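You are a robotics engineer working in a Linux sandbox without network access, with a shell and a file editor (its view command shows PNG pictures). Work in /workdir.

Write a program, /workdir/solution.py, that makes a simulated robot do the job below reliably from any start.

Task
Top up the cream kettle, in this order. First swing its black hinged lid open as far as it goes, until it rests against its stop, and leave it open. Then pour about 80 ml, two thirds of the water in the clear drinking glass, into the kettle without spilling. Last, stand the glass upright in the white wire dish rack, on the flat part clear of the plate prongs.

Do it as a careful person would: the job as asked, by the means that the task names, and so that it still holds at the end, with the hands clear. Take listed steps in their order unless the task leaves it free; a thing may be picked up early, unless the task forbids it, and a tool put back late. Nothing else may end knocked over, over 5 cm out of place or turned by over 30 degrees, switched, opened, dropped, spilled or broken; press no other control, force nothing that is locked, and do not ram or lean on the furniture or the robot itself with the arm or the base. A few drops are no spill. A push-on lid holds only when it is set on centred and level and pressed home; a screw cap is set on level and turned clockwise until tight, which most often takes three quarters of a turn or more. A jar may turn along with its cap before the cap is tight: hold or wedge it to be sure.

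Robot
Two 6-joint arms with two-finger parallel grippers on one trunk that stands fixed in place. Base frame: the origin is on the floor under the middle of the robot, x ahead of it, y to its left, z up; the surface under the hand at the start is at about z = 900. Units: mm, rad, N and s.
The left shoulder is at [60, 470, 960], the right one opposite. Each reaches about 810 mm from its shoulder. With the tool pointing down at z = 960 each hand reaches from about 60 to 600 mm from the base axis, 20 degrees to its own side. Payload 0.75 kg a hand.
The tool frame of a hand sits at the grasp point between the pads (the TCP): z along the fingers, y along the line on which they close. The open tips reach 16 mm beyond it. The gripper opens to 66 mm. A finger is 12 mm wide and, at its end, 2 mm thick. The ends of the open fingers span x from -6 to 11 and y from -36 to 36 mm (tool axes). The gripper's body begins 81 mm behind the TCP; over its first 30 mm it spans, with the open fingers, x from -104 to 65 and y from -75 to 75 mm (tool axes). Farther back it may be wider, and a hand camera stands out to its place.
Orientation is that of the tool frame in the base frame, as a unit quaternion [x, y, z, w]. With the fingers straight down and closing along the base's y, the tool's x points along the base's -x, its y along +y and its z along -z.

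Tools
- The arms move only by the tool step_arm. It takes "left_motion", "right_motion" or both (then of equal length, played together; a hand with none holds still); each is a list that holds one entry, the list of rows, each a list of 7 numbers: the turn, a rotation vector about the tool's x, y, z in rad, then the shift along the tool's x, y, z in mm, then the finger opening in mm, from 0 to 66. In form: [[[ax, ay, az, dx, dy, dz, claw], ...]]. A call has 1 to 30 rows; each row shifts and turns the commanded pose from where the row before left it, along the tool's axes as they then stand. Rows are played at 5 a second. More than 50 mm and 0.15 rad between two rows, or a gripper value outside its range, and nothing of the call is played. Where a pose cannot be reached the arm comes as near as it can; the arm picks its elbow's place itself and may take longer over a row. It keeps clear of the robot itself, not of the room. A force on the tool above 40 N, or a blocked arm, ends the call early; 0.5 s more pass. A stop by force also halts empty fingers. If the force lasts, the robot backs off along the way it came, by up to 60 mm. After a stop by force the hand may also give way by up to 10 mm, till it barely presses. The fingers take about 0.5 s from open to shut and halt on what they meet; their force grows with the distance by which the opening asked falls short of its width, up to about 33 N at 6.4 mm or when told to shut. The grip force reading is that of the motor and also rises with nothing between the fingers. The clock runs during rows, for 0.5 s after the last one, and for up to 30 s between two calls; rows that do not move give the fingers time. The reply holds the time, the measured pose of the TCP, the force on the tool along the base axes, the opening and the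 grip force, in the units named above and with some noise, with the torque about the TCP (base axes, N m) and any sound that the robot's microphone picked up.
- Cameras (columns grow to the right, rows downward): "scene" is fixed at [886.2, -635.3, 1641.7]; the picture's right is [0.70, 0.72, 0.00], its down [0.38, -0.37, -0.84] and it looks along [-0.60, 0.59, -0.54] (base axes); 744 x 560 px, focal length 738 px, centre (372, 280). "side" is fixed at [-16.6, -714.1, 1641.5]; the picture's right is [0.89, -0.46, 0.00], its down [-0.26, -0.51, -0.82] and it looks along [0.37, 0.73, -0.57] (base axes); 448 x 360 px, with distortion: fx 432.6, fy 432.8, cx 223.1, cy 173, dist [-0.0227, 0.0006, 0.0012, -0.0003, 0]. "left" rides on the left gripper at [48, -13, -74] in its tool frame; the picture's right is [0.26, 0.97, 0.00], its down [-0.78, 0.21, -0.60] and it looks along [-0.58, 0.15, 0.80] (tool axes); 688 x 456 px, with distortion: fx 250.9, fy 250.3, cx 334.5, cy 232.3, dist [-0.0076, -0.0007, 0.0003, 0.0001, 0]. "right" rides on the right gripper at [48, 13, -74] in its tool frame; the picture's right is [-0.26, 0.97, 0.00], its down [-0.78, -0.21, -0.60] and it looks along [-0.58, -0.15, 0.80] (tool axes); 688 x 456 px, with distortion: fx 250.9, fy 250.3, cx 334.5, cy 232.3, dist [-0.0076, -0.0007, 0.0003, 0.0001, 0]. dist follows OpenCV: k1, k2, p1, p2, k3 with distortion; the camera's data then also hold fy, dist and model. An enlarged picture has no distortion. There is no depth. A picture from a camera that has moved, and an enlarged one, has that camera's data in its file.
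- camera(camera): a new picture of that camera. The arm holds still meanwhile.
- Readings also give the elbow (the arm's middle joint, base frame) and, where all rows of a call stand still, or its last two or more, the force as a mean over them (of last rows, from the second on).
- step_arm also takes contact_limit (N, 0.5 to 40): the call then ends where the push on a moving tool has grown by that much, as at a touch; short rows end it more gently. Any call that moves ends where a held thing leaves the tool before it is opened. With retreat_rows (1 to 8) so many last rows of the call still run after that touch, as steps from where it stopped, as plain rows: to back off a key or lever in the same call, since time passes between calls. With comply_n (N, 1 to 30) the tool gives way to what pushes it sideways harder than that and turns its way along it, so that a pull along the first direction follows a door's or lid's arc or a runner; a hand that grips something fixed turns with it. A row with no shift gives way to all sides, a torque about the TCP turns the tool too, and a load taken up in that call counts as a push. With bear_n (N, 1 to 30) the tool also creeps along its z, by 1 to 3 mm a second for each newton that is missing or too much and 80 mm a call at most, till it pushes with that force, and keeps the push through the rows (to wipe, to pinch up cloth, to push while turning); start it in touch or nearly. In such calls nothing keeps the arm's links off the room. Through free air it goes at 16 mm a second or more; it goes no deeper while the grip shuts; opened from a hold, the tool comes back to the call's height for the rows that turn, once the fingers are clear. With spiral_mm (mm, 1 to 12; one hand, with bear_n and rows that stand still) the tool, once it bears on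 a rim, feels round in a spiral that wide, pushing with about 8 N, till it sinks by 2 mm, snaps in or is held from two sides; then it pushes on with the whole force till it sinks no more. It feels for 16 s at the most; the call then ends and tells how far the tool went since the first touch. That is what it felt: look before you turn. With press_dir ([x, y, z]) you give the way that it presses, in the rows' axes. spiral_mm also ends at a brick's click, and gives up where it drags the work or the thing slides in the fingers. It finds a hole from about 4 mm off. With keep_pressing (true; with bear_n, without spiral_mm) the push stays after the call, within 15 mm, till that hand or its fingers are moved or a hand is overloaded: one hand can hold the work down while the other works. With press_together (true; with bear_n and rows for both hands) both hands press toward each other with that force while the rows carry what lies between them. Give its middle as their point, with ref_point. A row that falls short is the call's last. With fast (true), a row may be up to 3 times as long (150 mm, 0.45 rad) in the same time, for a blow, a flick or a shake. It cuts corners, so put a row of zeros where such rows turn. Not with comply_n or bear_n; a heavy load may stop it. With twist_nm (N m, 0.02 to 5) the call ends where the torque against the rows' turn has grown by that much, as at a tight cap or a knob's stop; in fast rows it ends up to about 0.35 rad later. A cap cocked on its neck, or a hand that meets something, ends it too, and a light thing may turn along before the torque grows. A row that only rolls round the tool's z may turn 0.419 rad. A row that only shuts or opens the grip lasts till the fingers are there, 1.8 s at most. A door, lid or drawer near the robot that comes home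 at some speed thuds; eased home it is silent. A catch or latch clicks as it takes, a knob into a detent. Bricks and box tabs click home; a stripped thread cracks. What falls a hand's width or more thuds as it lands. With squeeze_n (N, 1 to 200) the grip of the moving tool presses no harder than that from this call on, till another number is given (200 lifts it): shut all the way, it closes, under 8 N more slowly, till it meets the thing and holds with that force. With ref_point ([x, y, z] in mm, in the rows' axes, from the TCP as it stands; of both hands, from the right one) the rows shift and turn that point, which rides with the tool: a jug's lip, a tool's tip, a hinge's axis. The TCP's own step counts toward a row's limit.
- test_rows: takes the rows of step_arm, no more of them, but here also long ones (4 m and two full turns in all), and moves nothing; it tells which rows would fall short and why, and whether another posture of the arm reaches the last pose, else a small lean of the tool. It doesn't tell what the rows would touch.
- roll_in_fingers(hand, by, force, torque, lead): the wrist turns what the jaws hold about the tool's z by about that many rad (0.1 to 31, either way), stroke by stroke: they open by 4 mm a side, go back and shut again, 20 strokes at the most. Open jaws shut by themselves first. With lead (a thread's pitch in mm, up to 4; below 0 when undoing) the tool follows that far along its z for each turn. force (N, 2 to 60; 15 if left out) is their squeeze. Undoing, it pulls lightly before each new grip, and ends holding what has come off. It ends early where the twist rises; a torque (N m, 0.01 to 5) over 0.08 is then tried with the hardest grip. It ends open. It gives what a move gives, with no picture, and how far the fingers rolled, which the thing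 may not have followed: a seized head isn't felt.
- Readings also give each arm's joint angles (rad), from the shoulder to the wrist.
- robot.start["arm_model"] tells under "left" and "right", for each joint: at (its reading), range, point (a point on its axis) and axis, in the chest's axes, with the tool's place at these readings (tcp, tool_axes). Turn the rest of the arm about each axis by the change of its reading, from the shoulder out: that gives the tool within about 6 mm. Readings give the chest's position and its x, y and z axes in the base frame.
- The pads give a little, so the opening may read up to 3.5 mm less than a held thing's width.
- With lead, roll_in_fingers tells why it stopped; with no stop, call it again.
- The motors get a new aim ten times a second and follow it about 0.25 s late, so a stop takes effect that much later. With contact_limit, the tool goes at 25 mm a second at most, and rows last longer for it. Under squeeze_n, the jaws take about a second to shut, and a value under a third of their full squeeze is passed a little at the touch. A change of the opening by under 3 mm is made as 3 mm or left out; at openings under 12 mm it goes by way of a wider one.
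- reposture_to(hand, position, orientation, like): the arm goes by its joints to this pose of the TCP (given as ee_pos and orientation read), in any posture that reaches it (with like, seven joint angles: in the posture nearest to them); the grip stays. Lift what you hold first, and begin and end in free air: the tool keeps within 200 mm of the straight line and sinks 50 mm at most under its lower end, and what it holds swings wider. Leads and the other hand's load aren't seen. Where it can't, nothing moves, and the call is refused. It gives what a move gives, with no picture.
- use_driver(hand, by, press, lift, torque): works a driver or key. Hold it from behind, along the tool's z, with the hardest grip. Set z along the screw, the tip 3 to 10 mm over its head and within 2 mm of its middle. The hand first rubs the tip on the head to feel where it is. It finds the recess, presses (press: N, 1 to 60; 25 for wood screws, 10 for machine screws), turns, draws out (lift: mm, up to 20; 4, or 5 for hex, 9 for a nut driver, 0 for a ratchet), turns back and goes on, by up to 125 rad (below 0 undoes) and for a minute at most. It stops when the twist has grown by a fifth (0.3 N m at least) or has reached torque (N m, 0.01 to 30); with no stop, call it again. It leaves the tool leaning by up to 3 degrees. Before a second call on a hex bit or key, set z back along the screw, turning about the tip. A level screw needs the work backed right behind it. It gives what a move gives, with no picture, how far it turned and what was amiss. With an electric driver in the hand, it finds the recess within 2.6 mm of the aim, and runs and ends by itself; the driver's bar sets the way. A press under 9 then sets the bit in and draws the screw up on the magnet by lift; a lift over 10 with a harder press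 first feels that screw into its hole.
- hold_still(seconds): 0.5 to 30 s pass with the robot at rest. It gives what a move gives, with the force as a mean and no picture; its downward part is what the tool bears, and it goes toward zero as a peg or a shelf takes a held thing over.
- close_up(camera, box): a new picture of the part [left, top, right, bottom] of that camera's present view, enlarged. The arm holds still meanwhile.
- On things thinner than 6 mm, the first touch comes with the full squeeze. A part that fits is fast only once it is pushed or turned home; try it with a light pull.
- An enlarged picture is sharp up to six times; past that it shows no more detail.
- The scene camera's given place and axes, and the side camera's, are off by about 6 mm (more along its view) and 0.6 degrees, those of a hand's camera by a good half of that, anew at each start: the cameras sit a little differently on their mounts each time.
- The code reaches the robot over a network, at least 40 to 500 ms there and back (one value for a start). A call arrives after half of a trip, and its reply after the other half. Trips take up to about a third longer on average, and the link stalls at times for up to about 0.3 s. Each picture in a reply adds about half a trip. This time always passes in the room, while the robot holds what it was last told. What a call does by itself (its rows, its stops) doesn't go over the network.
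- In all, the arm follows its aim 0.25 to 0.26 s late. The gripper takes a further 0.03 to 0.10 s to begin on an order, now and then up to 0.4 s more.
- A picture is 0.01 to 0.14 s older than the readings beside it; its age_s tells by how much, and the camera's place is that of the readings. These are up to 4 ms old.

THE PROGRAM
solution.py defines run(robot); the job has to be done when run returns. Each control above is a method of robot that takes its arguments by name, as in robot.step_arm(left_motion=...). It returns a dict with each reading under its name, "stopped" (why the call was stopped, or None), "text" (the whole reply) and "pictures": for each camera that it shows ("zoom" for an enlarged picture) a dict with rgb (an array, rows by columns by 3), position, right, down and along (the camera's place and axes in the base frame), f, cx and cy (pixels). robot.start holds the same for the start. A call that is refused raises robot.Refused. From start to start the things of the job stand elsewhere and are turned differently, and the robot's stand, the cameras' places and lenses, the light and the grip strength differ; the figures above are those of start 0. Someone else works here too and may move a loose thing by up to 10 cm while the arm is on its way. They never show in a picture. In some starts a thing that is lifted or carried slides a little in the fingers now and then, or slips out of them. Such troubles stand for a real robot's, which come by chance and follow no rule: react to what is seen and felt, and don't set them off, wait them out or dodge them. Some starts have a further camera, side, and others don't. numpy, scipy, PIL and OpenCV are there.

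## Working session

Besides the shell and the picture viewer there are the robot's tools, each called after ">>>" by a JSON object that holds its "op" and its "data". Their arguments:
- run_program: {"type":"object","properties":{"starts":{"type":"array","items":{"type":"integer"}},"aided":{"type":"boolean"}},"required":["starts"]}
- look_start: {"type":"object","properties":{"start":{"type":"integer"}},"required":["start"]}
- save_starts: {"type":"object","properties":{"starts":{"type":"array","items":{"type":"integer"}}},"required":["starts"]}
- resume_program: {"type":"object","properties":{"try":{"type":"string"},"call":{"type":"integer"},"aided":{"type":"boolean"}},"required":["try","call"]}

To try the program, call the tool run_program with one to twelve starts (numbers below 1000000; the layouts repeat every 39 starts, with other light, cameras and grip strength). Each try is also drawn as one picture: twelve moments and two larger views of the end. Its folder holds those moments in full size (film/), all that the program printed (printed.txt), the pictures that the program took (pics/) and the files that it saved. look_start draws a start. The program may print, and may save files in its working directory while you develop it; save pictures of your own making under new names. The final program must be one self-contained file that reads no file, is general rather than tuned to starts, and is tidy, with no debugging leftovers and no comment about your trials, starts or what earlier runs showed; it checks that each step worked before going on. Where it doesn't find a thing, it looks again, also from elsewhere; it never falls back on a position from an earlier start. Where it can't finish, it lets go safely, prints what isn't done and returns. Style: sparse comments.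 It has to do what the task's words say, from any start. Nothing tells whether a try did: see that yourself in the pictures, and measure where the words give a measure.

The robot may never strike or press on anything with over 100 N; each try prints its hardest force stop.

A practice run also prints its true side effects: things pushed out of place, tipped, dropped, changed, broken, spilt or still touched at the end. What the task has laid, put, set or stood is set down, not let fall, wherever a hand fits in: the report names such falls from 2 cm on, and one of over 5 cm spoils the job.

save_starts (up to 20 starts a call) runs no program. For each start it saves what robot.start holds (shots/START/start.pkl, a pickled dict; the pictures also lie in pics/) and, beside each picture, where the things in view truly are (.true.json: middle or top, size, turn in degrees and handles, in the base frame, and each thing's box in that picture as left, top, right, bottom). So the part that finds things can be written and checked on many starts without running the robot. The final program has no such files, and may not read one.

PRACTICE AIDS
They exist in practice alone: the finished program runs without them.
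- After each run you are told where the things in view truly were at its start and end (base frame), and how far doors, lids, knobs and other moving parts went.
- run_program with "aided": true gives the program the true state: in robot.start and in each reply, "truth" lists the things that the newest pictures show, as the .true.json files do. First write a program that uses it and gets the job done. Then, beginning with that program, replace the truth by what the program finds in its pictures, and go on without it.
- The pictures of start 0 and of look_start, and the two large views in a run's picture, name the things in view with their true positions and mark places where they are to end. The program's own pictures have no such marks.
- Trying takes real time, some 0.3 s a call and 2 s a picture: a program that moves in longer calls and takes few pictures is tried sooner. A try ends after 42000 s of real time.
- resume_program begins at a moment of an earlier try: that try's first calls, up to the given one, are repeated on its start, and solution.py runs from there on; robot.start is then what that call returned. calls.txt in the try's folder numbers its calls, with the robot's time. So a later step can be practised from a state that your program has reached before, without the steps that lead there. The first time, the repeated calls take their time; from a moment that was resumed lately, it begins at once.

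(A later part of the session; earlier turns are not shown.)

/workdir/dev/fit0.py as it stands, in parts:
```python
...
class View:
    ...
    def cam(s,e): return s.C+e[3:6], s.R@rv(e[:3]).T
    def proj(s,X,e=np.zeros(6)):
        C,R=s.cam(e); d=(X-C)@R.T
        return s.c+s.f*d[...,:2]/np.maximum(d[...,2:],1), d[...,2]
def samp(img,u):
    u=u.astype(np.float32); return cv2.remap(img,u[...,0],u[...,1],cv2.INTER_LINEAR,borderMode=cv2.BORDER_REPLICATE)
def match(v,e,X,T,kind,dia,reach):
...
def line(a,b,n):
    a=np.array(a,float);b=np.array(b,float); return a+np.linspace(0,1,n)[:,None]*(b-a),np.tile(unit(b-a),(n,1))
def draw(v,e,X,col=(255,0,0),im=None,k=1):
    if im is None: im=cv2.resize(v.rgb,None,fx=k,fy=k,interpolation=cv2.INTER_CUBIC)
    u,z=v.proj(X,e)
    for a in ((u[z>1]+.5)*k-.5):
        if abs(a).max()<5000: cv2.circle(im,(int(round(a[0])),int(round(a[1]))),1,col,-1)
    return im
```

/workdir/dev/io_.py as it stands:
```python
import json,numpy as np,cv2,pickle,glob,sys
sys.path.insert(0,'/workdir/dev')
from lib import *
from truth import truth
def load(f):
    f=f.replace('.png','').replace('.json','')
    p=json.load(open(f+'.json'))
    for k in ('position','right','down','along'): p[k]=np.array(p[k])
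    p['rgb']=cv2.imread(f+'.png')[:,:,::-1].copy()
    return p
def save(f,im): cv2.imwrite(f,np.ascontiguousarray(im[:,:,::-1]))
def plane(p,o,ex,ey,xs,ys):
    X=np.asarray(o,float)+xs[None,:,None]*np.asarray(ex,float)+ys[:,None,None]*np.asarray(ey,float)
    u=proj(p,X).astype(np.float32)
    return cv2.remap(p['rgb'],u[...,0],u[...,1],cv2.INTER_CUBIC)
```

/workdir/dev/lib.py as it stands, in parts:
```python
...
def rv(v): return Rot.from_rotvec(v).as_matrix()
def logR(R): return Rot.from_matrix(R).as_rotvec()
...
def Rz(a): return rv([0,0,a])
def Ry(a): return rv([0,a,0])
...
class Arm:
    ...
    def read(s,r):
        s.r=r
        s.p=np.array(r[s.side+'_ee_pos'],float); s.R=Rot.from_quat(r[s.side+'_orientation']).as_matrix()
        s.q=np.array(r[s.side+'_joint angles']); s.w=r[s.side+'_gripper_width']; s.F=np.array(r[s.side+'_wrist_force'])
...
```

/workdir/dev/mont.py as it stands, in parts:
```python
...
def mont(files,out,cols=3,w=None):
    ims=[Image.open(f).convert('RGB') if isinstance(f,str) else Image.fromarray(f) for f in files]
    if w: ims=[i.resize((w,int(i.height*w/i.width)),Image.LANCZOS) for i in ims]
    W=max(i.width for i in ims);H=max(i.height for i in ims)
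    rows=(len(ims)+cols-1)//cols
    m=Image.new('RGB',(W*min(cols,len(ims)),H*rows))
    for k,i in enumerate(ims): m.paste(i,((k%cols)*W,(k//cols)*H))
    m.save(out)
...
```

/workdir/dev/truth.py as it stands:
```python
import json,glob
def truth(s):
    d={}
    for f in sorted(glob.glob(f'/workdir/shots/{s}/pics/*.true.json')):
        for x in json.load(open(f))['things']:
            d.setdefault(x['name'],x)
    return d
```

View /workdir/dev/v.png

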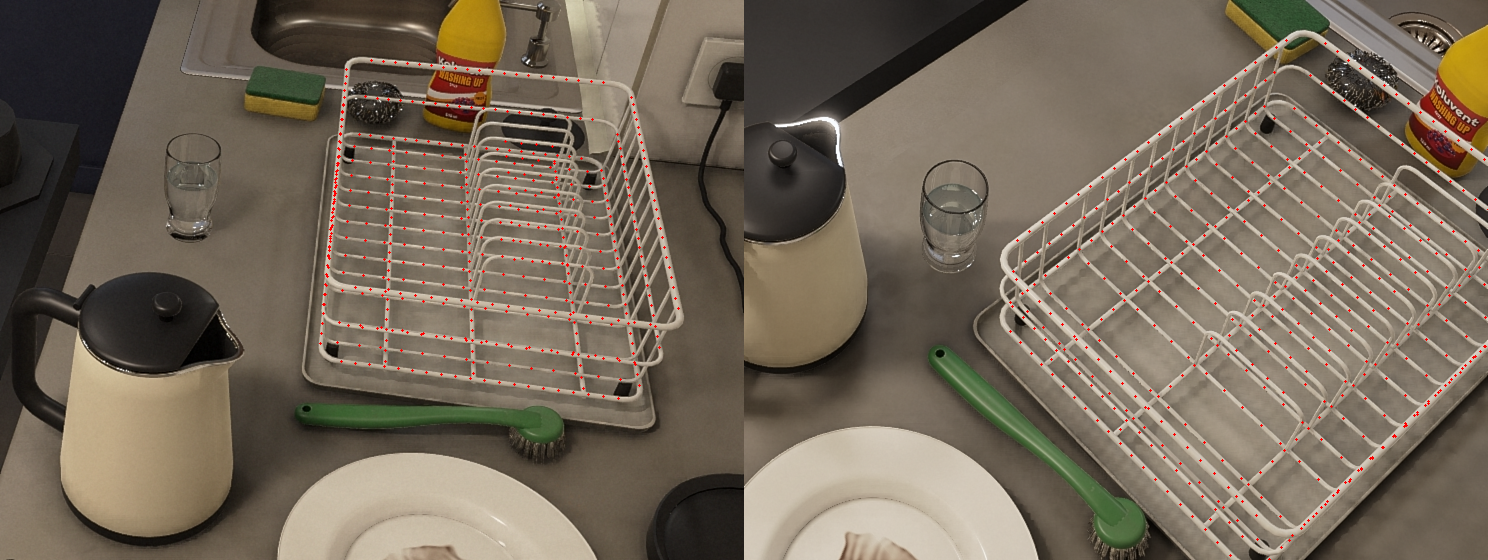

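```bash
cd /workdir
cat >> dev/rackcal.py <<'E'
pickle.dump(dict(zip((3,7,12,14),E)),open('/workdir/dev/sceneE.pkl','wb'))
E
python3 dev/rackcal.py >/dev/null; cat > dev/rect.py <<'E'
from fit0 import *
def rect(v,e,o,ex,ey,x0,x1,y0,y1,st,tick=10):
    xs=np.arange(x0,x1,st); ys=np.arange(y1,y0,-st)
    X=np.asarray(o,float)+xs[None,:,None]*np.asarray(ex,float)+ys[:,None,None]*np.asarray(ey,float)
    im=samp(v.rgb,v.proj(X,e)[0]); im=(255*(im/255.)**.7).astype(np.uint8)
    for a in range(int(np.ceil(x0/tick))*tick,int(x1),tick):
        for b in range(int(np.ceil(y0/tick))*tick,int(y1),tick):
            cv2.circle(im,(int(round((a-x0)/st)),int(round((y1-b)/st))),1,(0,255,255) if a and b else (255,0,0),-1)
        if a%(2*tick)==0: cv2.putText(im,str(a),(int((a-x0)/st)-8,10),0,.35,(255,255,0))
    for b in range(int(np.ceil(y0/tick))*tick,int(y1),tick):
        if b%(2*tick)==0: cv2.putText(im,str(b),(0,int((y1-b)/st)+3),0,.35,(255,255,0))
    return im
E
python3 - <<'E'
import sys; sys.path.insert(0,'dev')
from rect import *
E=pickle.load(open('dev/sceneE.pkl','rb'))
def kf(s):
    t=truth(s); l=t['kettle lid']; a=np.radians(t['kettle']['yaw']); h=np.array([np.cos(a),np.sin(a),0])
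    o=np.array(l['centre']); o[2]=900; return o,h,np.cross([0,0,1],h)
ims=[]
o,h,t=kf(7); ims.append(rect(View(load('runs/004_start7/pics/001_zoom')),E[7],o,h,[0,0,1],-100,160,-60,260,.4))
o,h,t=kf(7); a=rect(View(load('runs/004_start7/pics/002_zoom')),E[7],o,h,[0,0,1],-90,90,160,260,.25)
o,h,t=kf(14); b=rect(View(load('runs/004_start14/pics/002_zoom')),E[14],o+[0,0,196],h,t,-90,90,-80,80,.4)
o,h,t=kf(12); c=rect(View(load('runs/004_start12/pics/002_zoom')),E[12],o+[0,0,196],h,t,-90,90,-80,80,.4)
im=np.zeros((800,650+900,3),np.uint8); im[:,:650]=ims[0]; im[:400,650:650+720]=a; im[400:,650:1100]=b; im[400:,1100:]=c
save('dev/v.png',im)
E
```

```text
(no output)
```

View /workdir/dev/v.png

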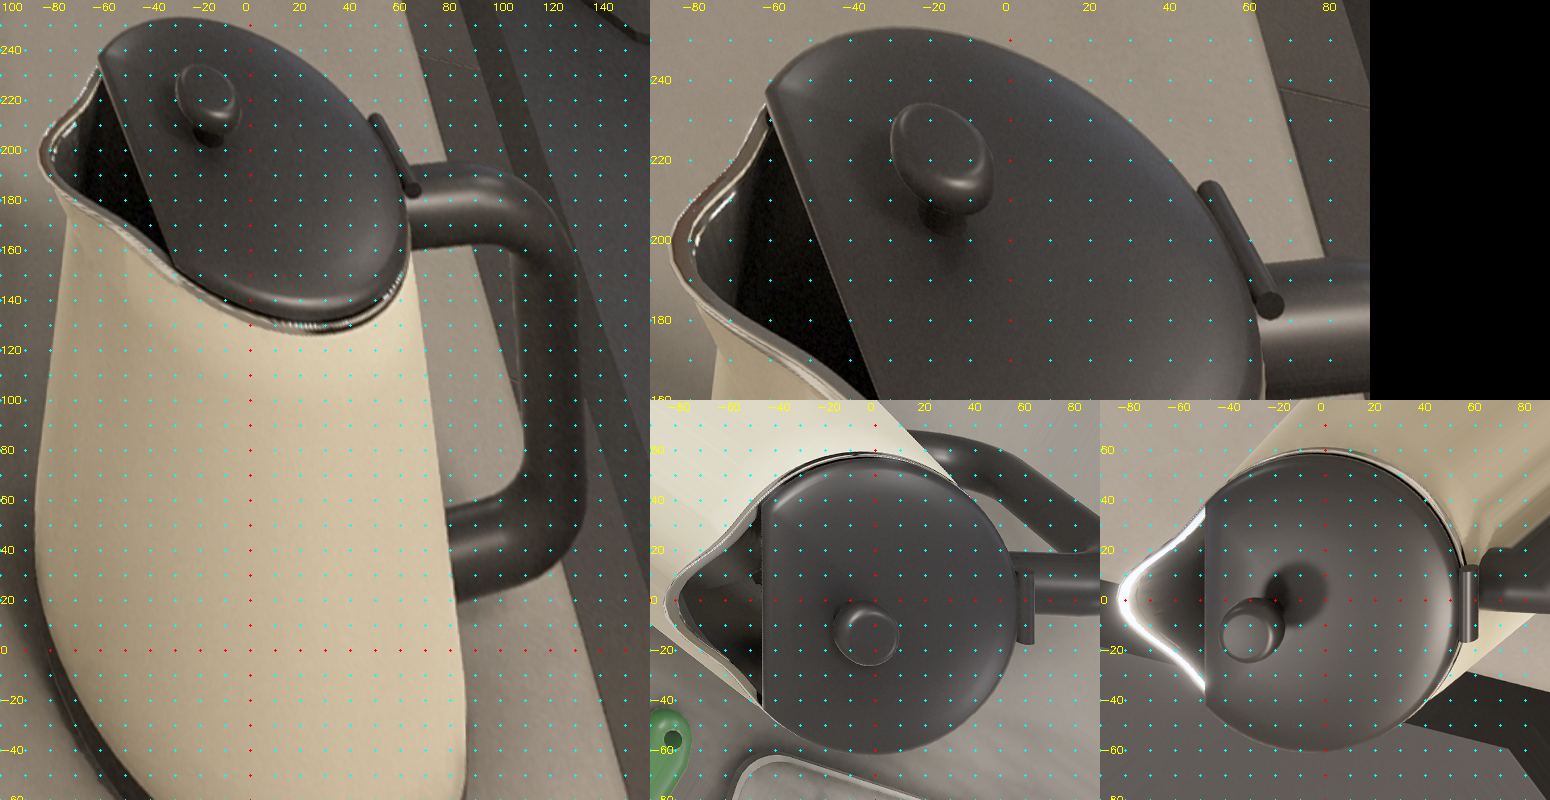

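```bash
cd /workdir; cat > dev/kcal.py <<'E'
from fit0 import *
def ring(r,z,a,cx=0):
    c,s=np.cos(a),np.sin(a); return np.c_[cx+r*c,r*s,z+0*a],np.c_[-s,c,0*a]
def outline(C,r,z,dr):
    rho=np.hypot(C[0],C[1]); q=(r+dr*(C[2]-z))/rho; P=[];T=[]
    for sg in (1,-1):
        a=np.arctan2(C[1],C[0])+sg*np.arccos(np.clip(q,-1,1))
        P.append(np.c_[r*np.cos(a),r*np.sin(a),z]); T.append(sg*np.c_[dr*np.cos(a),dr*np.sin(a),1+0*a])
    return np.vstack(P),np.vstack(T),np.tile(abs(q)<1,2)
ZB=np.array([25,50,80,110,140,170,185.])
m0=np.r_[58,199, 60,192, 77,12, 75,0, [77.5,76,73,69.5,66,62.5,61], [70,176, 95,177, 113,166, 119,145, 121,110, 121,70, 113,44, 90,36], 12,222]
def hidden(X,C):
    d=C-X; d/=np.linalg.norm(d,axis=1,keepdims=True)
    P=X[:,None]+np.arange(6,240,8)[None,:,None]*d[:,None]
    return ((np.hypot(P[...,0],P[...,1])<np.interp(P[...,2],[0,25,196,205],[74,76,58,35])-1)&(P[...,2]<205)).any(1)
def kettle(m,C):
    F=[]
    def add(PT,kind,dia=0,ok=True): F.append((PT[0],PT[1],np.full(len(PT[0]),kind),np.full(len(PT[0]),dia),np.ones(len(PT[0]),bool)&ok))
    ac=np.arctan2(C[1],C[0])
    a=np.radians(np.r_[20:140:5,225:345:5]); near=np.cos(a-ac)>.2
    add(ring(m[0],m[1],a),2,0,~near); add(ring(m[2],m[3],a),2,0,near)
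    a=np.radians(np.arange(0,360,6.))
    add(ring(m[4],m[5],a),3); add(ring(m[6],m[7],a),2)
    zz=np.arange(25,186,8.); r=np.interp(zz,ZB,m[8:15]); P,T,ok=outline(C,r,zz,np.gradient(r,zz)); add((P,T),4,0,ok)
    h=m[15:31].reshape(-1,2); t=np.linspace(0,7,29); H=np.c_[np.interp(t,range(8),h[:,0]),0*t,np.interp(t,range(8),h[:,1])]
    add((H,np.gradient(H,axis=0)),1,23)
    add(ring(m[31],m[32],np.radians(np.arange(0,360,20.)),-16),4)
    return [np.concatenate(x) for x in zip(*F)]
def kf(s):
    t=truth(s); l=t['kettle lid']; o=np.array(l['centre']); o[2]=900; return o,Rz(np.radians(t['kettle']['yaw']))
if __name__=='__main__':
    SE=pickle.load(open('/workdir/dev/sceneE.pkl','rb'))
    V=[(s,View(load(f'runs/004_start{s}/pics/00{i}_zoom'))) for s in (3,7,12,14) for i in (1,2)]
    m=m0.copy(); D=np.zeros((4,3)); idx={3:0,7:1,12:2,14:3}
    def world(m,s,v,d):
        o,R=kf(s); o=o+d; C=(v.cam(SE[s])[0]-o)@R; X,T,k,dia,ok=kettle(m,C); return X@R.T+o,T@R.T,k,dia,ok&~hidden(X,C)
    for reach in (12,8,6,5,4,4):
        M=[]
        for s,v in V:
            X,T,k,dia,ok=world(m,s,v,D[idx[s]]); q,n,w=match(v,SE[s],X,T,k,dia,reach); M.append((q,n,w*ok))
        def res(p):
            d=p[:12].reshape(4,3)
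            return np.concatenate([((v.proj(world(p[12:],s,v,d[idx[s]])[0],SE[s])[0]-q)*n).sum(1)*w for (s,v),(q,n,w) in zip(V,M)]+[p[:12]*2,(p[12:]-m0)/2])
        r=least_squares(res,np.r_[D.ravel(),m],loss='cauchy',f_scale=1,max_nfev=6); D=r.x[:12].reshape(4,3); m=r.x[12:]
    print(D); print(m[:8],m[8:15],m[15:31],m[31:])
    ims=[]
    for s,v in V[::2]:
        X,T,k,dia,ok=world(m,s,v,D[idx[s]]); ims.append(draw(v,SE[s],X[ok])[:,130:620])
    save('dev/v.png',np.hstack(ims))
E
python3 dev/kcal.py
```

```text
[[ 3.27 -0.42  0.07]
 [ 3.81  0.09 -0.5 ]
 [-0.67  2.9   0.58]
 [ 2.32 -2.5   0.44]]
[ 58.72 198.73  59.39 191.02  78.92  15.16  78.94   2.64] [78.48 75.81 72.59 69.21 65.88 62.39 60.4 ] [ 69.96 176.47  98.87 179.1  115.97 169.22 121.83 157.73 125.29 110.08 127.54  66.19 116.08  45.23  89.72  38.03] [ 12.36 223.21]
```

View /workdir/dev/v.png

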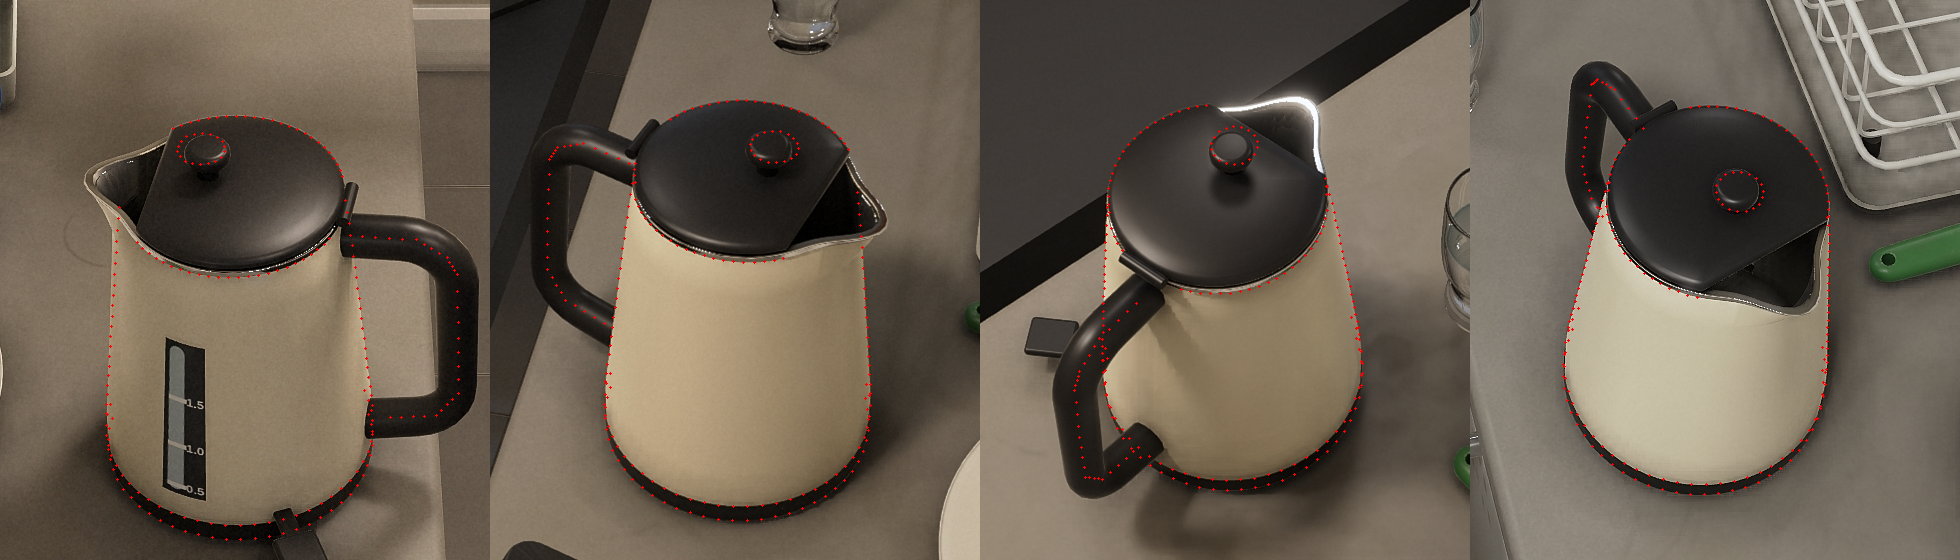

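```bash
cd /workdir
cat > dev/err.py <<'E'
from fit0 import *
import kcal
km=np.r_[58.72,198.73,59.39,191.02,78.92,15.16,78.94,2.64,[78.48,75.81,72.59,69.21,65.88,62.39,60.4],[69.96,176.47,98.87,179.1,115.97,169.22,121.83,157.73,125.29,110.08,127.54,66.19,116.08,45.23,89.72,38.03],12.36,223.21]
def rackm(c):
    P=[];D=[]
    def add(a,b,n,d): P.append(line(a,b,n)); D.extend([d]*n)
    for (a,b,z),d in zip([(157,207,1026),(155,205,977),(151.6,201.5,926)],(6,4,5)):
        for s in (1,-1):
            add([s*a,-180,z],[s*a,180,z],25,d); add([-130,s*b,z],[130,s*b,z],20,d)
    for y in [175,145,115,85,55,25,-5,-35,-65,-95,-145,-175]:
        add([-135,y,926],[135,y,926],8,3)
        for s in (1,-1): add([s*151,y,945],[s*154,y,1015],3,3)
    for x in (-87.6,-2.7,100): add([x,-190,922],[x,190,922],15,3.5)
    return np.vstack([p[0] for p in P])+c,np.vstack([p[1] for p in P]),np.zeros(len(D)),np.array(D,float),np.ones(len(D),bool)
def truecam(v,s,tcp):
    t=truth(s); RK=rackm([t['rack']['top'][0]+83,t['rack']['top'][1],0]); o,R=kcal.kf(s); o=o-3*R[:,0]
    def model(e):
        C=(v.cam(e)[0]-o)@R; X,T,k,dia,ok=kcal.kettle(km,C); K=(X@R.T+o,T@R.T,k,dia,ok&~kcal.hidden(X,C))
        rk=list(RK); rk[4]=~kcal.hidden((RK[0]-o)@R,C)
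        return [np.concatenate(x) for x in zip(K,rk)]
    g=np.radians(np.arange(-7,7.1,1)); G=np.stack(np.meshgrid(g,g,g),-1).reshape(-1,3)
    X,T,k,dia,ok=model(np.zeros(6)); X=X[ok]; T=T[ok]
    gx=cv2.GaussianBlur(abs(cv2.Sobel(v.L,-1,1,0)).clip(0,1),(0,0),2); gy=cv2.GaussianBlur(abs(cv2.Sobel(v.L,-1,0,1)).clip(0,1),(0,0),2)
    u=v.proj(X)[0]; tt=v.proj(X+T)[0]-u; tt/=np.linalg.norm(tt,axis=1,keepdims=True)+1e-9
    Rs=Rot.from_rotvec(G).as_matrix(); Cs=tcp+Rs@(v.C-tcp)
    d=np.einsum('nij,nkj->nki',v.R@Rs.transpose(0,2,1),X[None]-Cs[:,None]); U=(v.c+v.f*d[...,:2]/np.maximum(d[...,2:],1)).astype(np.float32)
    f=lambda im:cv2.remap(im-cv2.GaussianBlur(im,(0,0),10),U[...,0],U[...,1],cv2.INTER_LINEAR)
    sc=(f(gx)*abs(tt[:,1])+f(gy)*abs(tt[:,0])).mean(1); out=[]
    for j in np.argsort(-sc)[:12]:
        e=np.r_[G[j],Cs[j]-v.C]
        for reach in (8,5,4,3,2):
            X,T,k,dia,ok=model(e); q,n,w=match(v,e,X,T,k,dia,reach); w=w*ok
            fn=lambda e:np.r_[((v.proj(X,e)[0]-q)*n).sum(1)*w,e/[.1,.1,.1,15,15,15]]
            e=least_squares(fn,e,loss='cauchy',f_scale=reach/5,x_scale='jac',max_nfev=5).x
        r=((v.proj(X,e)[0]-q)*n).sum(1); out.append(((w*np.exp(-r**2/.7)).sum(),e))
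    out.sort(key=lambda x:-x[0]); return out[0]+(model(out[0][1]),)
if __name__=='__main__':
  res={}
  for s in (7,12,14):
    T,log=pickle.load(open(f'runs/004_start{s}/log.pkl','rb')); ims=[]
    for side,cp,cR,r in log:
        v=View(r['pictures'][side]); tcp=np.array(r[side+'_ee_pos']); R=Rot.from_quat(r[side+'_orientation']).as_matrix()
        sc,e,M=truecam(v,s,tcp)
        dt=v.C+e[3:]+rv(e[:3])@(tcp-v.C)-tcp
        print(s,side[0],int(sc),'rot',np.degrees(e[:3]).round(1),'tool',np.degrees(e[:3]@R).round(1),'dt',dt.round(0),'q',np.array(r[side+'_joint angles'])[[0,1,3,4,5,6]])
        ims.append(draw(v,e,M[0][M[4]])); res.setdefault(s,[]).append((side,sc,e,dt,R,np.array(r[side+'_joint angles'])))
    if s==14:
        import mont; mont.mont(ims[1:20:3][:6],'dev/v.png',3,600)
  pickle.dump(res,open('dev/err.pkl','wb'))
E
time python3 dev/err.py
```

```text
Traceback (most recent call last):
  File "/workdir/dev/err.py", line 42, in <module>
    v=View(r['pictures'][side]); tcp=np.array(r[side+'_ee_pos']); R=Rot.from_quat(r[side+'_orientation']).as_matrix()
                                              ~^^^^^^^^^^^^^^^^
KeyError: 'right_ee_pos'

real	0m0.549s
user	0m0.602s
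sys	0m0.075s
```

View /workdir/dev/v.png

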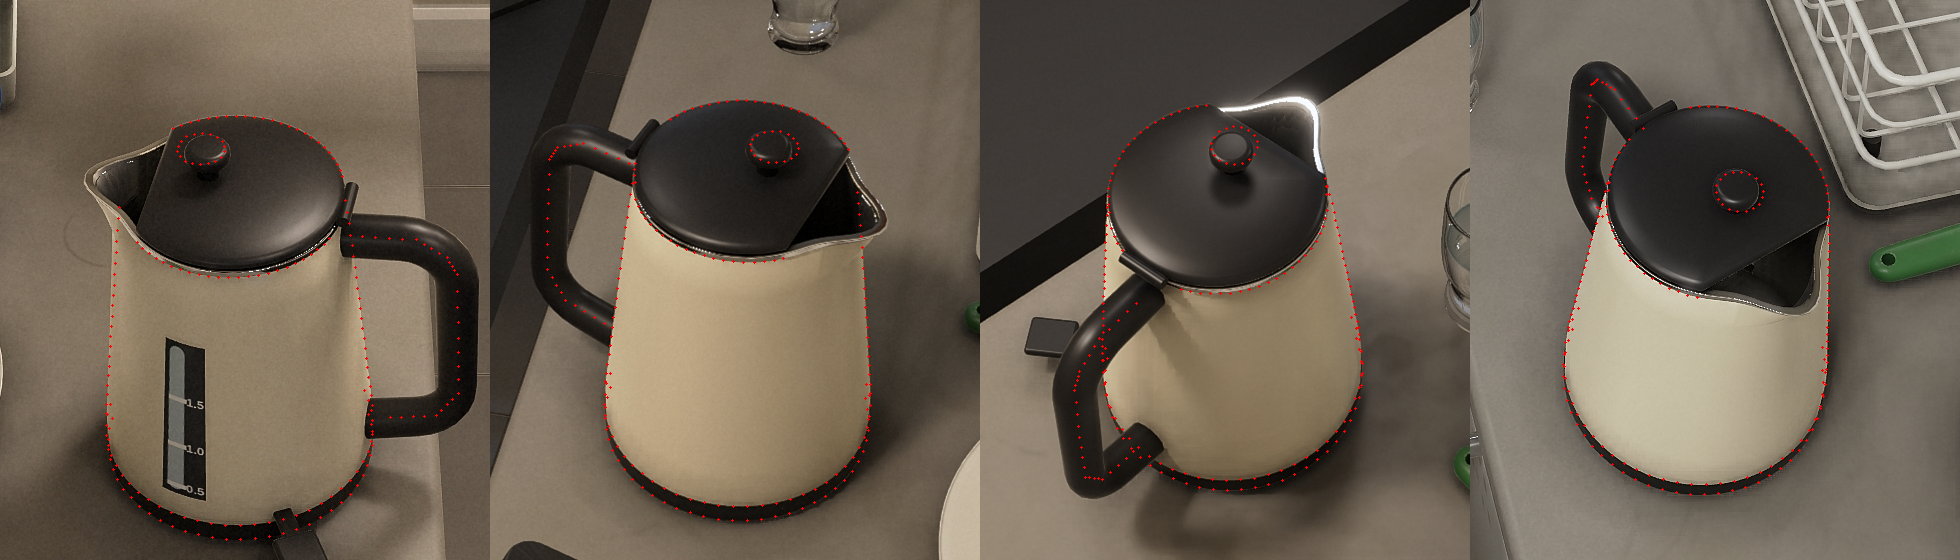

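```bash
cd /workdir; python3 - <<'E'
s=open('dev/err.py').read()
s=s.replace("v=View(r['pictures'][side]); tcp=np.array(r[side+'_ee_pos']); R=Rot.from_quat(r[side+'_orientation']).as_matrix()",
"""v=View(r['pictures'][side]); st=pickle.load(open(f'shots/{s}/start.pkl','rb')); v0=View(st['pictures'][side]); R0=Rot.from_quat(st[side+'_orientation']).as_matrix()
        R=v.R.T@v0.R@R0; tcp=v.C+R@R0.T@(np.array(st[side+'_ee_pos'])-v0.C); r[side+'_joint angles']=np.r_[np.degrees(np.arctan2(R[1,2],R[0,2])),np.degrees(np.arcsin(-R[2,2])),0,tcp,np.degrees(np.arctan2(R[2,1],-R[2,0]))].round(0)""")
open('dev/err.py','w').write(s)
E
time python3 dev/err.py
```

```text
7 r 441 rot [-0.  -2.1 -1. ] tool [ 1.7 -1.3  0.9] dt [-4. -0.  0.] q [  44.   85.  288. -175. 1228.   -8.]
7 r 431 rot [-0.3 -2.1 -0.7] tool [ 2.  -1.   0.1] dt [-4. -1.  1.] q [  51.   72.  326. -120. 1197.   -1.]
7 r 288 rot [-0.3 -2.3 -0. ] tool [ 1.7 -1.2 -1.1] dt [-5.  0.  2.] q [  52.   57.  344.  -98. 1156.   -1.]
7 r 390 rot [-0.  -2.4  0.1] tool [-0.5 -2.  -1.2] dt [-6.  3.  2.] q [  52.   52.  344.  -98. 1192.   59.]
7 r 400 rot [-0.  -2.4 -0.4] tool [ 2.1  0.8 -0.8] dt [-2.  0.  3.] q [  52.   52.  346.  -98. 1195.  -61.]
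7 r 349 rot [-0.7 -2.3 -0.9] tool [ 2.4  0.4 -0.8] dt [-2. -0. -3.] q [  82.   51.  341. -104. 1216.   -1.]
7 r 331 rot [ 0.5 -2.2  0.3] tool [ 0.1 -2.2 -0.5] dt [-5.  2.  3.] q [  22.   50.  340. -102. 1216.   -1.]
7 r 448 rot [ 0.2 -2.3 -1.2] tool [ 1.8 -1.5  1.1] dt [-3.  0.  1.] q [  44.   85.  286. -173. 1228.   -9.]
7 l 369 rot [ 0.7 -4.  -1.4] tool [-3.1 -2.5  1.7] dt [ 4. -6.  2.] q [ -33.   84.  299.  174. 1235.   10.]
7 l 315 rot [ 1.4 -4.7 -1.9] tool [-3.4 -2.5  3.2] dt [ 2. -5.  6.] q [ -41.   71.  347.  124. 1202.    4.]
7 l 243 rot [ 2.1 -5.4 -2.8] tool [-2.8 -2.4  5.2] dt [-1. -5.  9.] q [ -42.   56.  370.  106. 1163.    3.]
7 l 109 rot [ 0.5 -5.7 -1.7] tool [-4.5  0.1  3.9] dt [-9. -1.  4.] q [ -42.   51.  369.  105. 1200.   62.]
7 l 223 rot [ 2.5 -5.6 -2.2] tool [ 0.5 -3.8  5.3] dt [-0. -1.  6.] q [ -42.   51.  369.  106. 1203.  -58.]
7 l 337 rot [ 2.1 -4.9 -2.2] tool [-1.  -4.3  3.8] dt [-2. -5. 12.] q [ -13.   49.  364.  112. 1226.    1.]
7 l 124 rot [ 1.7 -5.1 -1.5] tool [-3.2  0.1  4.6] dt [ 2. -2.  4.] q [ -72.   50.  363.  111. 1226.    2.]
7 l 374 rot [ 0.5 -4.1 -1.6] tool [-3.  -2.6  1.9] dt [ 4. -6.  3.] q [ -35.   84.  299.  175. 1235.    9.]
7 l 266 rot [ 3.9 -2.4 -2.2] tool [-4.  -2.   2.3] dt [5. 5. 2.] q [ -20.   88.  326.  449. 1205.  -15.]
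7 l 277 rot [ 4.7 -2.4 -2.9] tool [-4.  -2.   4.1] dt [3. 5. 5.] q [  -6.   75.  392.  432. 1151.   -1.]
7 l 296 rot [ 5.4 -2.2 -2.7] tool [-3.8 -1.7  4.9] dt [1. 3. 6.] q [  -6.   64.  453.  450. 1157.   -1.]
7 l 291 rot [ 5.8 -2.6 -2.3] tool [-3.  -2.   5.7] dt [1. 5. 8.] q [  -6.   49.  336.  448. 1154.   -1.]
7 l 424 rot [ 5.4 -2.6 -2.5] tool [-2.9  1.7  5.6] dt [-1.  0.  7.] q [  -5.   49.  335.  447. 1153.   69.]
7 l 159 rot [ 6.  -2.3 -2.3] tool [ 0.6 -3.5  5.8] dt [-2.  8.  5.] q [  -5.   49.  334.  448. 1153.  -70.]
12 r 421 rot [ 1.6  1.5 -1.8] tool [-2.  -0.2  2. ] dt [-6. -5.  5.] q [  43.   85.  293. -166. 1230.   -8.]
12 r 398 rot [ 2.   2.1 -1.9] tool [-2.1 -0.2  2.8] dt [-7. -5.  4.] q [  49.   72.  333. -112. 1197.   -2.]
12 r 135 rot [3.2 2.1 4. ] tool [-5.2 -1.2 -1.3] dt [ 0. -9.  3.] q [  50.   56.  350.  -91. 1156.   -1.]
12 r 382 rot [ 2.8  2.6 -1.8] tool [-1.4  1.3  3.7] dt [-6.  1.  7.] q [  50.   52.  352.  -92. 1194.   59.]
12 r 378 rot [ 2.4  2.7 -1.9] tool [-0.7 -1.4  3.8] dt [-2. -9.  2.] q [  50.   51.  351.  -92. 1194.  -61.]
12 r 354 rot [ 1.8  2.8 -1.6] tool [-1.3 -1.4  3.2] dt [-5. -8.  4.] q [  80.   50.  348.  -97. 1216.   -1.]
12 r 348 rot [ 3.1  2.3 -1.6] tool [-1.8  1.   3.6] dt [-6. -1. -1.] q [  20.   50.  348.  -96. 1218.   -1.]
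12 r 419 rot [ 1.6  1.6 -1.9] tool [-2.  -0.2  2.1] dt [-7. -5.  5.] q [  43.   84.  291. -165. 1228.   -8.]
12 l 316 rot [-2.   1.3 -2.1] tool [ 2.5 -0.6  1.8] dt [-2.  1. -1.] q [ -35.   84.  298.  168. 1232.   11.]
12 l 290 rot [-2.1  1.5 -1.5] tool [ 2.8 -0.5  0.6] dt [-3.  1. -1.] q [ -44.   71.  344.  118. 1201.    3.]
12 l 230 rot [-2.   1.7 -0.5] tool [ 2.5 -0.3 -1. ] dt [-2.  2. -1.] q [ -46.   56.  363.   98. 1162.    1.]
12 l 77 rot [-3.   1.9 -4.3] tool [ 1.9 -5.1  1.2] dt [ 7.  6. -2.] q [ -46.   51.  364.   96. 1196.   61.]
12 l 238 rot [-1.8  1.6 -0.6] tool [ 1.3  1.8 -1. ] dt [-3.  1. -2.] q [ -45.   51.  364.   98. 1200.  -58.]
12 l 356 rot [-1.2  2.  -1.2] tool [ 2.1  1.6 -0.2] dt [-3.  1. -6.] q [ -16.   49.  362.  103. 1222.    0.]
12 l 86 rot [-2.7  1.6 -0.8] tool [ 2.1 -2.3 -0.8] dt [1. 4. 4.] q [ -75.   50.  359.  102. 1222.    2.]
12 l 316 rot [-1.9  1.3 -2.1] tool [ 2.5 -0.5  1.8] dt [-2.  1. -1.] q [ -38.   84.  298.  169. 1232.    9.]
12 l 362 rot [-3.2 -0.1 -1.4] tool [ 3.1 -0.6  1.4] dt [ 1. -0. -1.] q [ -32.   89.  357.  413. 1203.  -23.]
12 l 297 rot [-3.2 -0.  -0.6] tool [ 3.2 -0.6 -0.2] dt [-0. -0. -1.] q [ -12.   75.  419.  389. 1146.   -2.]
12 l 314 rot [-3.1 -0.2 -0.5] tool [ 2.9 -0.8 -0.9] dt [ 0.  0. -1.] q [ -10.   65.  481.  401. 1153.   -0.]
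12 l 304 rot [-3.  -0.3 -0.2] tool [ 2.4 -0.8 -1.7] dt [-0.  0. -2.] q [ -10.   50.  362.  411. 1149.   -1.]
12 l 353 rot [-3.2 -0.3 -0.4] tool [ 0.1 -2.8 -1.7] dt [ 1.  0. -1.] q [ -10.   50.  361.  410. 1149.   69.]
12 l 239 rot [-3.   0.1 -0.2] tool [ 1.2  2.1 -1.7] dt [-1. -1. -1.] q [ -10.   50.  361.  411. 1150.  -70.]
14 r 359 rot [-0.4  2.1 -1.4] tool [-1.1  1.7  1.5] dt [ 1. -3.  3.] q [  40.   84.  295. -170. 1233.   -8.]
14 r 340 rot [-0.   2.6 -1.4] tool [-1.3  1.7  2. ] dt [ 0. -3.  2.] q [  45.   71.  339. -119. 1199.   -3.]
14 r 246 rot [ 0.4  2.9 -1.6] tool [-1.1  1.7  2.6] dt [ 1. -3.  0.] q [  46.   56.  358.  -99. 1159.   -2.]
14 r 248 rot [ 0.6  2.8 -1.4] tool [0.7 1.7 2.6] dt [ 3. -5.  0.] q [  47.   51.  359.  -98. 1194.   58.]
14 r 366 rot [ 0.3  3.  -1.5] tool [-2.   0.1  2.7] dt [-1. -4. -1.] q [  47.   51.  357. -100. 1199.  -61.]
14 r 320 rot [ 0.   3.  -0.7] tool [-1.8  0.6  2.4] dt [-2. -3.  2.] q [  77.   50.  353. -105. 1222.   -2.]
14 r 266 rot [ 0.9  2.5 -1.8] tool [-0.1  2.1  2.5] dt [ 4. -3. -2.] q [  18.   49.  353. -104. 1221.   -1.]
14 r 356 rot [-0.4  2.1 -1.4] tool [-1.1  1.8  1.5] dt [ 1. -3.  3.] q [  40.   84.  293. -169. 1232.   -8.]
14 l 286 rot [-2.4  0.8 -0.7] tool [ 2.2 -1.3  0.5] dt [-11.   4.   8.] q [ -43.   85.  292.  161. 1228.    8.]
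14 l 284 rot [-2.5  1.1 -0.3] tool [ 2.4 -1.3 -0.5] dt [-12.   4.   7.] q [ -49.   71.  332.  108. 1198.    2.]
14 l 198 rot [-2.9  1.4  0.5] tool [ 2.1 -1.3 -2. ] dt [-13.   6.   5.] q [ -50.   56.  351.   86. 1159.    2.]
14 l 69 rot [-5.   0.6 -0. ] tool [-1.6 -4.2 -2.3] dt [-10.  15.   2.] q [ -50.   52.  350.   85. 1192.   61.]
14 l 214 rot [-2.7  1.6  0.2] tool [ 2.   1.3 -2. ] dt [-14.   1.   7.] q [ -50.   51.  351.   85. 1197.  -59.]
14 l 315 rot [-2.1  1.6 -0.2] tool [ 2.1  0.7 -1.5] dt [-14.  -0.  -1.] q [ -21.   50.  347.   89. 1220.    0.]
14 l 63 rot [-5.1  0.2  0.8] tool [ 0.2 -5.  -1.3] dt [-12.  17.   4.] q [ -80.   50.  345.   90. 1218.    1.]
14 l 287 rot [-2.4  0.8 -0.7] tool [ 2.2 -1.4  0.5] dt [-11.   3.   8.] q [ -43.   85.  291.  161. 1228.    9.]
14 l 325 rot [-2.7 -0.4 -0.2] tool [ 2.5 -1.1  0.2] dt [-7. -1.  8.] q [ -20.   90.  383.  367. 1202.   -5.]
14 l 299 rot [-3.1 -0.2  0.5] tool [ 2.7 -1.  -1.2] dt [-9. -1.  7.] q [ -16.   76.  440.  338. 1144.   -0.]
14 l 312 rot [-3.  -0.3  0.6] tool [ 2.3 -1.2 -1.7] dt [-10.  -0.   6.] q [ -15.   65.  503.  343. 1150.    0.]
14 l 282 rot [-3.2 -0.3  0.8] tool [ 1.8 -1.1 -2.6] dt [-12.  -1.   3.] q [ -15.   50.  387.  365. 1147.   -0.]
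14 l 293 rot [-3.5 -0.5  0.7] tool [-0.6 -2.4 -2.6] dt [-8.  6.  4.] q [ -16.   50.  386.  363. 1147.   70.]
14 l 274 rot [-3.5  0.1  0.6] tool [ 1.5  1.8 -2.6] dt [-9. -6.  8.] q [ -15.   50.  387.  365. 1148.  -70.]
real	0m51.387s
user	0m50.249s
sys	0m2.354s
```

View /workdir/dev/v.png

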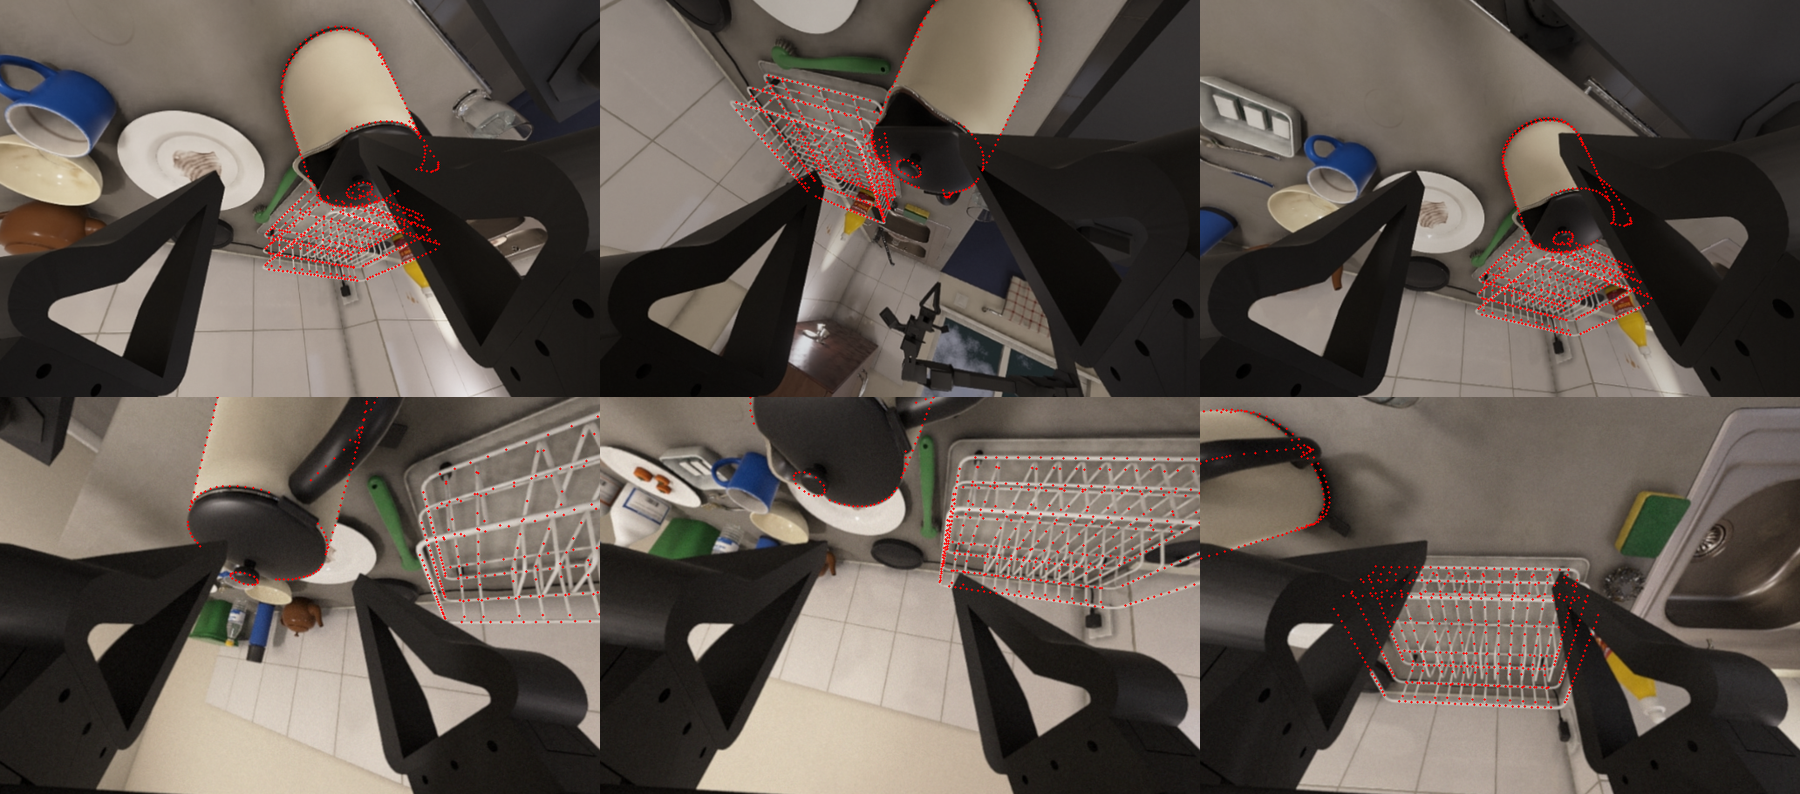

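```bash
cd /workdir; cat > dev/kin.py <<'E'
from lib import *
def fk(q,y0):
    A=Rz(q[0]); U=A@Ry(q[1]+.196); F=A@Ry(q[1]+q[2]); R=F@Rz(q[3])@Ry(q[4])@Rz(q[5])
    return np.array([60,y0,960])+306*U[:,2]+300*F[:,2]+200*R[:,2],R
def ik(p,R,y0):
    W=p-200*R[:,2]-[60,y0,960]; yaw=np.arctan2(W[1],W[0]); r=np.hypot(W[0],W[1]); d=np.linalg.norm(W)
    b=np.arccos(np.clip((d*d-306**2-300**2)/(2*306*300),-1,1)); a=np.arctan2(r,W[2])-np.arctan2(300*np.sin(b),306+300*np.cos(b))
    M=(Rz(yaw)@Ry(a+b)).T@R
    return np.array([yaw,a-.196,b+.196,np.arctan2(M[1,2],M[0,2]),np.arccos(M[2,2]),np.arctan2(M[2,1],-M[2,0])])
E
cat > dev/errfit.py <<'E'
from kin import *
from scipy.optimize import least_squares
res=pickle.load(open('dev/err.pkl','rb'))
for s in res:
  for side,y0 in (('right',-470),('left',470)):
    D=[(e,dt,R,x[3:6]) for sd,sc,e,dt,R,x in res[s] if sd==side and sc>190]
    Q=[ik(p,R,y0) for e,dt,R,p in D]
    for mode in (0,1):
        def f(x):
            o=[]
            for (e,dt,R,p),q in zip(D,Q):
                p0,R0=fk(q,y0); p1,R1=fk(q+x[:6],y0)
                if mode==1: p1=p0+(p1-p0)*x[15]
                p1=p1+x[6:9]+R1@x[9:12]; R1=R1@rv(x[12:15])
                o.append(np.r_[np.degrees(logR(R1@(rv(e[:3])@R).T))/.2,(p1-p0-dt)/1.])
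            return np.r_[np.ravel(o),x[:6]/.05,x[6:9]/30,x[9:12]/3,x[12:15]/.005]
        r=least_squares(f,np.zeros(16),x_scale='jac'); o=r.fun[:6*len(D)].reshape(-1,6); x=r.x
        print(s,side[0],len(D),'dq',np.degrees(x[:6]).round(1),'base',x[6:9].round(0),'mount',x[9:12].round(1),np.degrees(x[12:15]).round(1),round(x[15],2),'rms',(o[:,:3].std()*.2).round(2),o[:,3:].std().round(2))
E
python3 dev/errfit.py
```

```text
7 r 8 dq [ 0.7 -0.3  0.2 -2.3 -1.3  0.4] base [-6.  1. -1.] mount [ 3.3 -0.4  0.4] [-0.   0.3  0. ] 0.0 rms 0.13 0.5
7 r 8 dq [ 0.7 -0.3  0.1 -2.3 -1.3  0.4] base [-6.  1. -1.] mount [ 3.3 -0.4  0.4] [-0.   0.3  0. ] 0.98 rms 0.13 0.5
7 l 11 dq [-1.4  0.  -0.2  4.1 -1.7  2.7] base [-6. -2. -3.] mount [-3.3  2.  -3.5] [-0.2 -0.1  0. ] 0.0 rms 0.11 0.55
7 l 11 dq [-1.4  0.1 -0.2  4.1 -1.8  2.7] base [-6. -2. -3.] mount [-3.4  2.  -3.2] [-0.2 -0.1  0. ] 0.94 rms 0.11 0.53
12 r 7 dq [-0.5 -0.4 -0.   2.  -0.   2.7] base [ 3. -3.  0.] mount [ 5.6  3.4 -2.1] [-0.3  0.1  0. ] 0.0 rms 0.05 0.43
12 r 7 dq [-0.5 -0.4 -0.1  2.  -0.   2.6] base [ 2. -3.  1.] mount [ 5.6  3.4 -1.9] [-0.3  0.1  0. ] 0.84 rms 0.05 0.42
12 l 12 dq [ 0.9 -0.1  0.7 -3.5 -1.1  0.7] base [-0.  5.  1.] mount [0.8 0.7 0.3] [-0.2 -0.2  0. ] 0.0 rms 0.1 0.35
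12 l 12 dq [ 0.9 -0.1  0.6 -3.5 -1.1  0.7] base [-0.  5.  1.] mount [0.8 0.7 0.2] [-0.2 -0.2  0. ] 0.95 rms 0.1 0.35
14 r 8 dq [-0.4 -0.7  0.6  1.4  1.6  1.9] base [ 7.  1. -0.] mount [-1.9  1.9 -1. ] [-0.2  0.1  0. ] 0.0 rms 0.05 0.46
14 r 8 dq [-0.4 -0.4  0.3  1.4  1.6  1.9] base [7. 0. 0.] mount [-2.   1.9 -1.2] [-0.2  0.1  0. ] 1.21 rms 0.04 0.44
14 l 12 dq [ 0.7 -0.2  0.3 -3.  -1.4 -0.5] base [-4.  5.  1.] mount [ 6.1 -2.1 -6.5] [-0.3 -0.  -0. ] 0.0 rms 0.1 0.57
14 l 12 dq [ 0.8 -0.3  0.6 -3.  -1.5 -0.4] base [-4.  6.  2.] mount [ 6.2 -1.8 -5.4] [-0.3 -0.  -0. ] 1.41 rms 0.1 0.53
```

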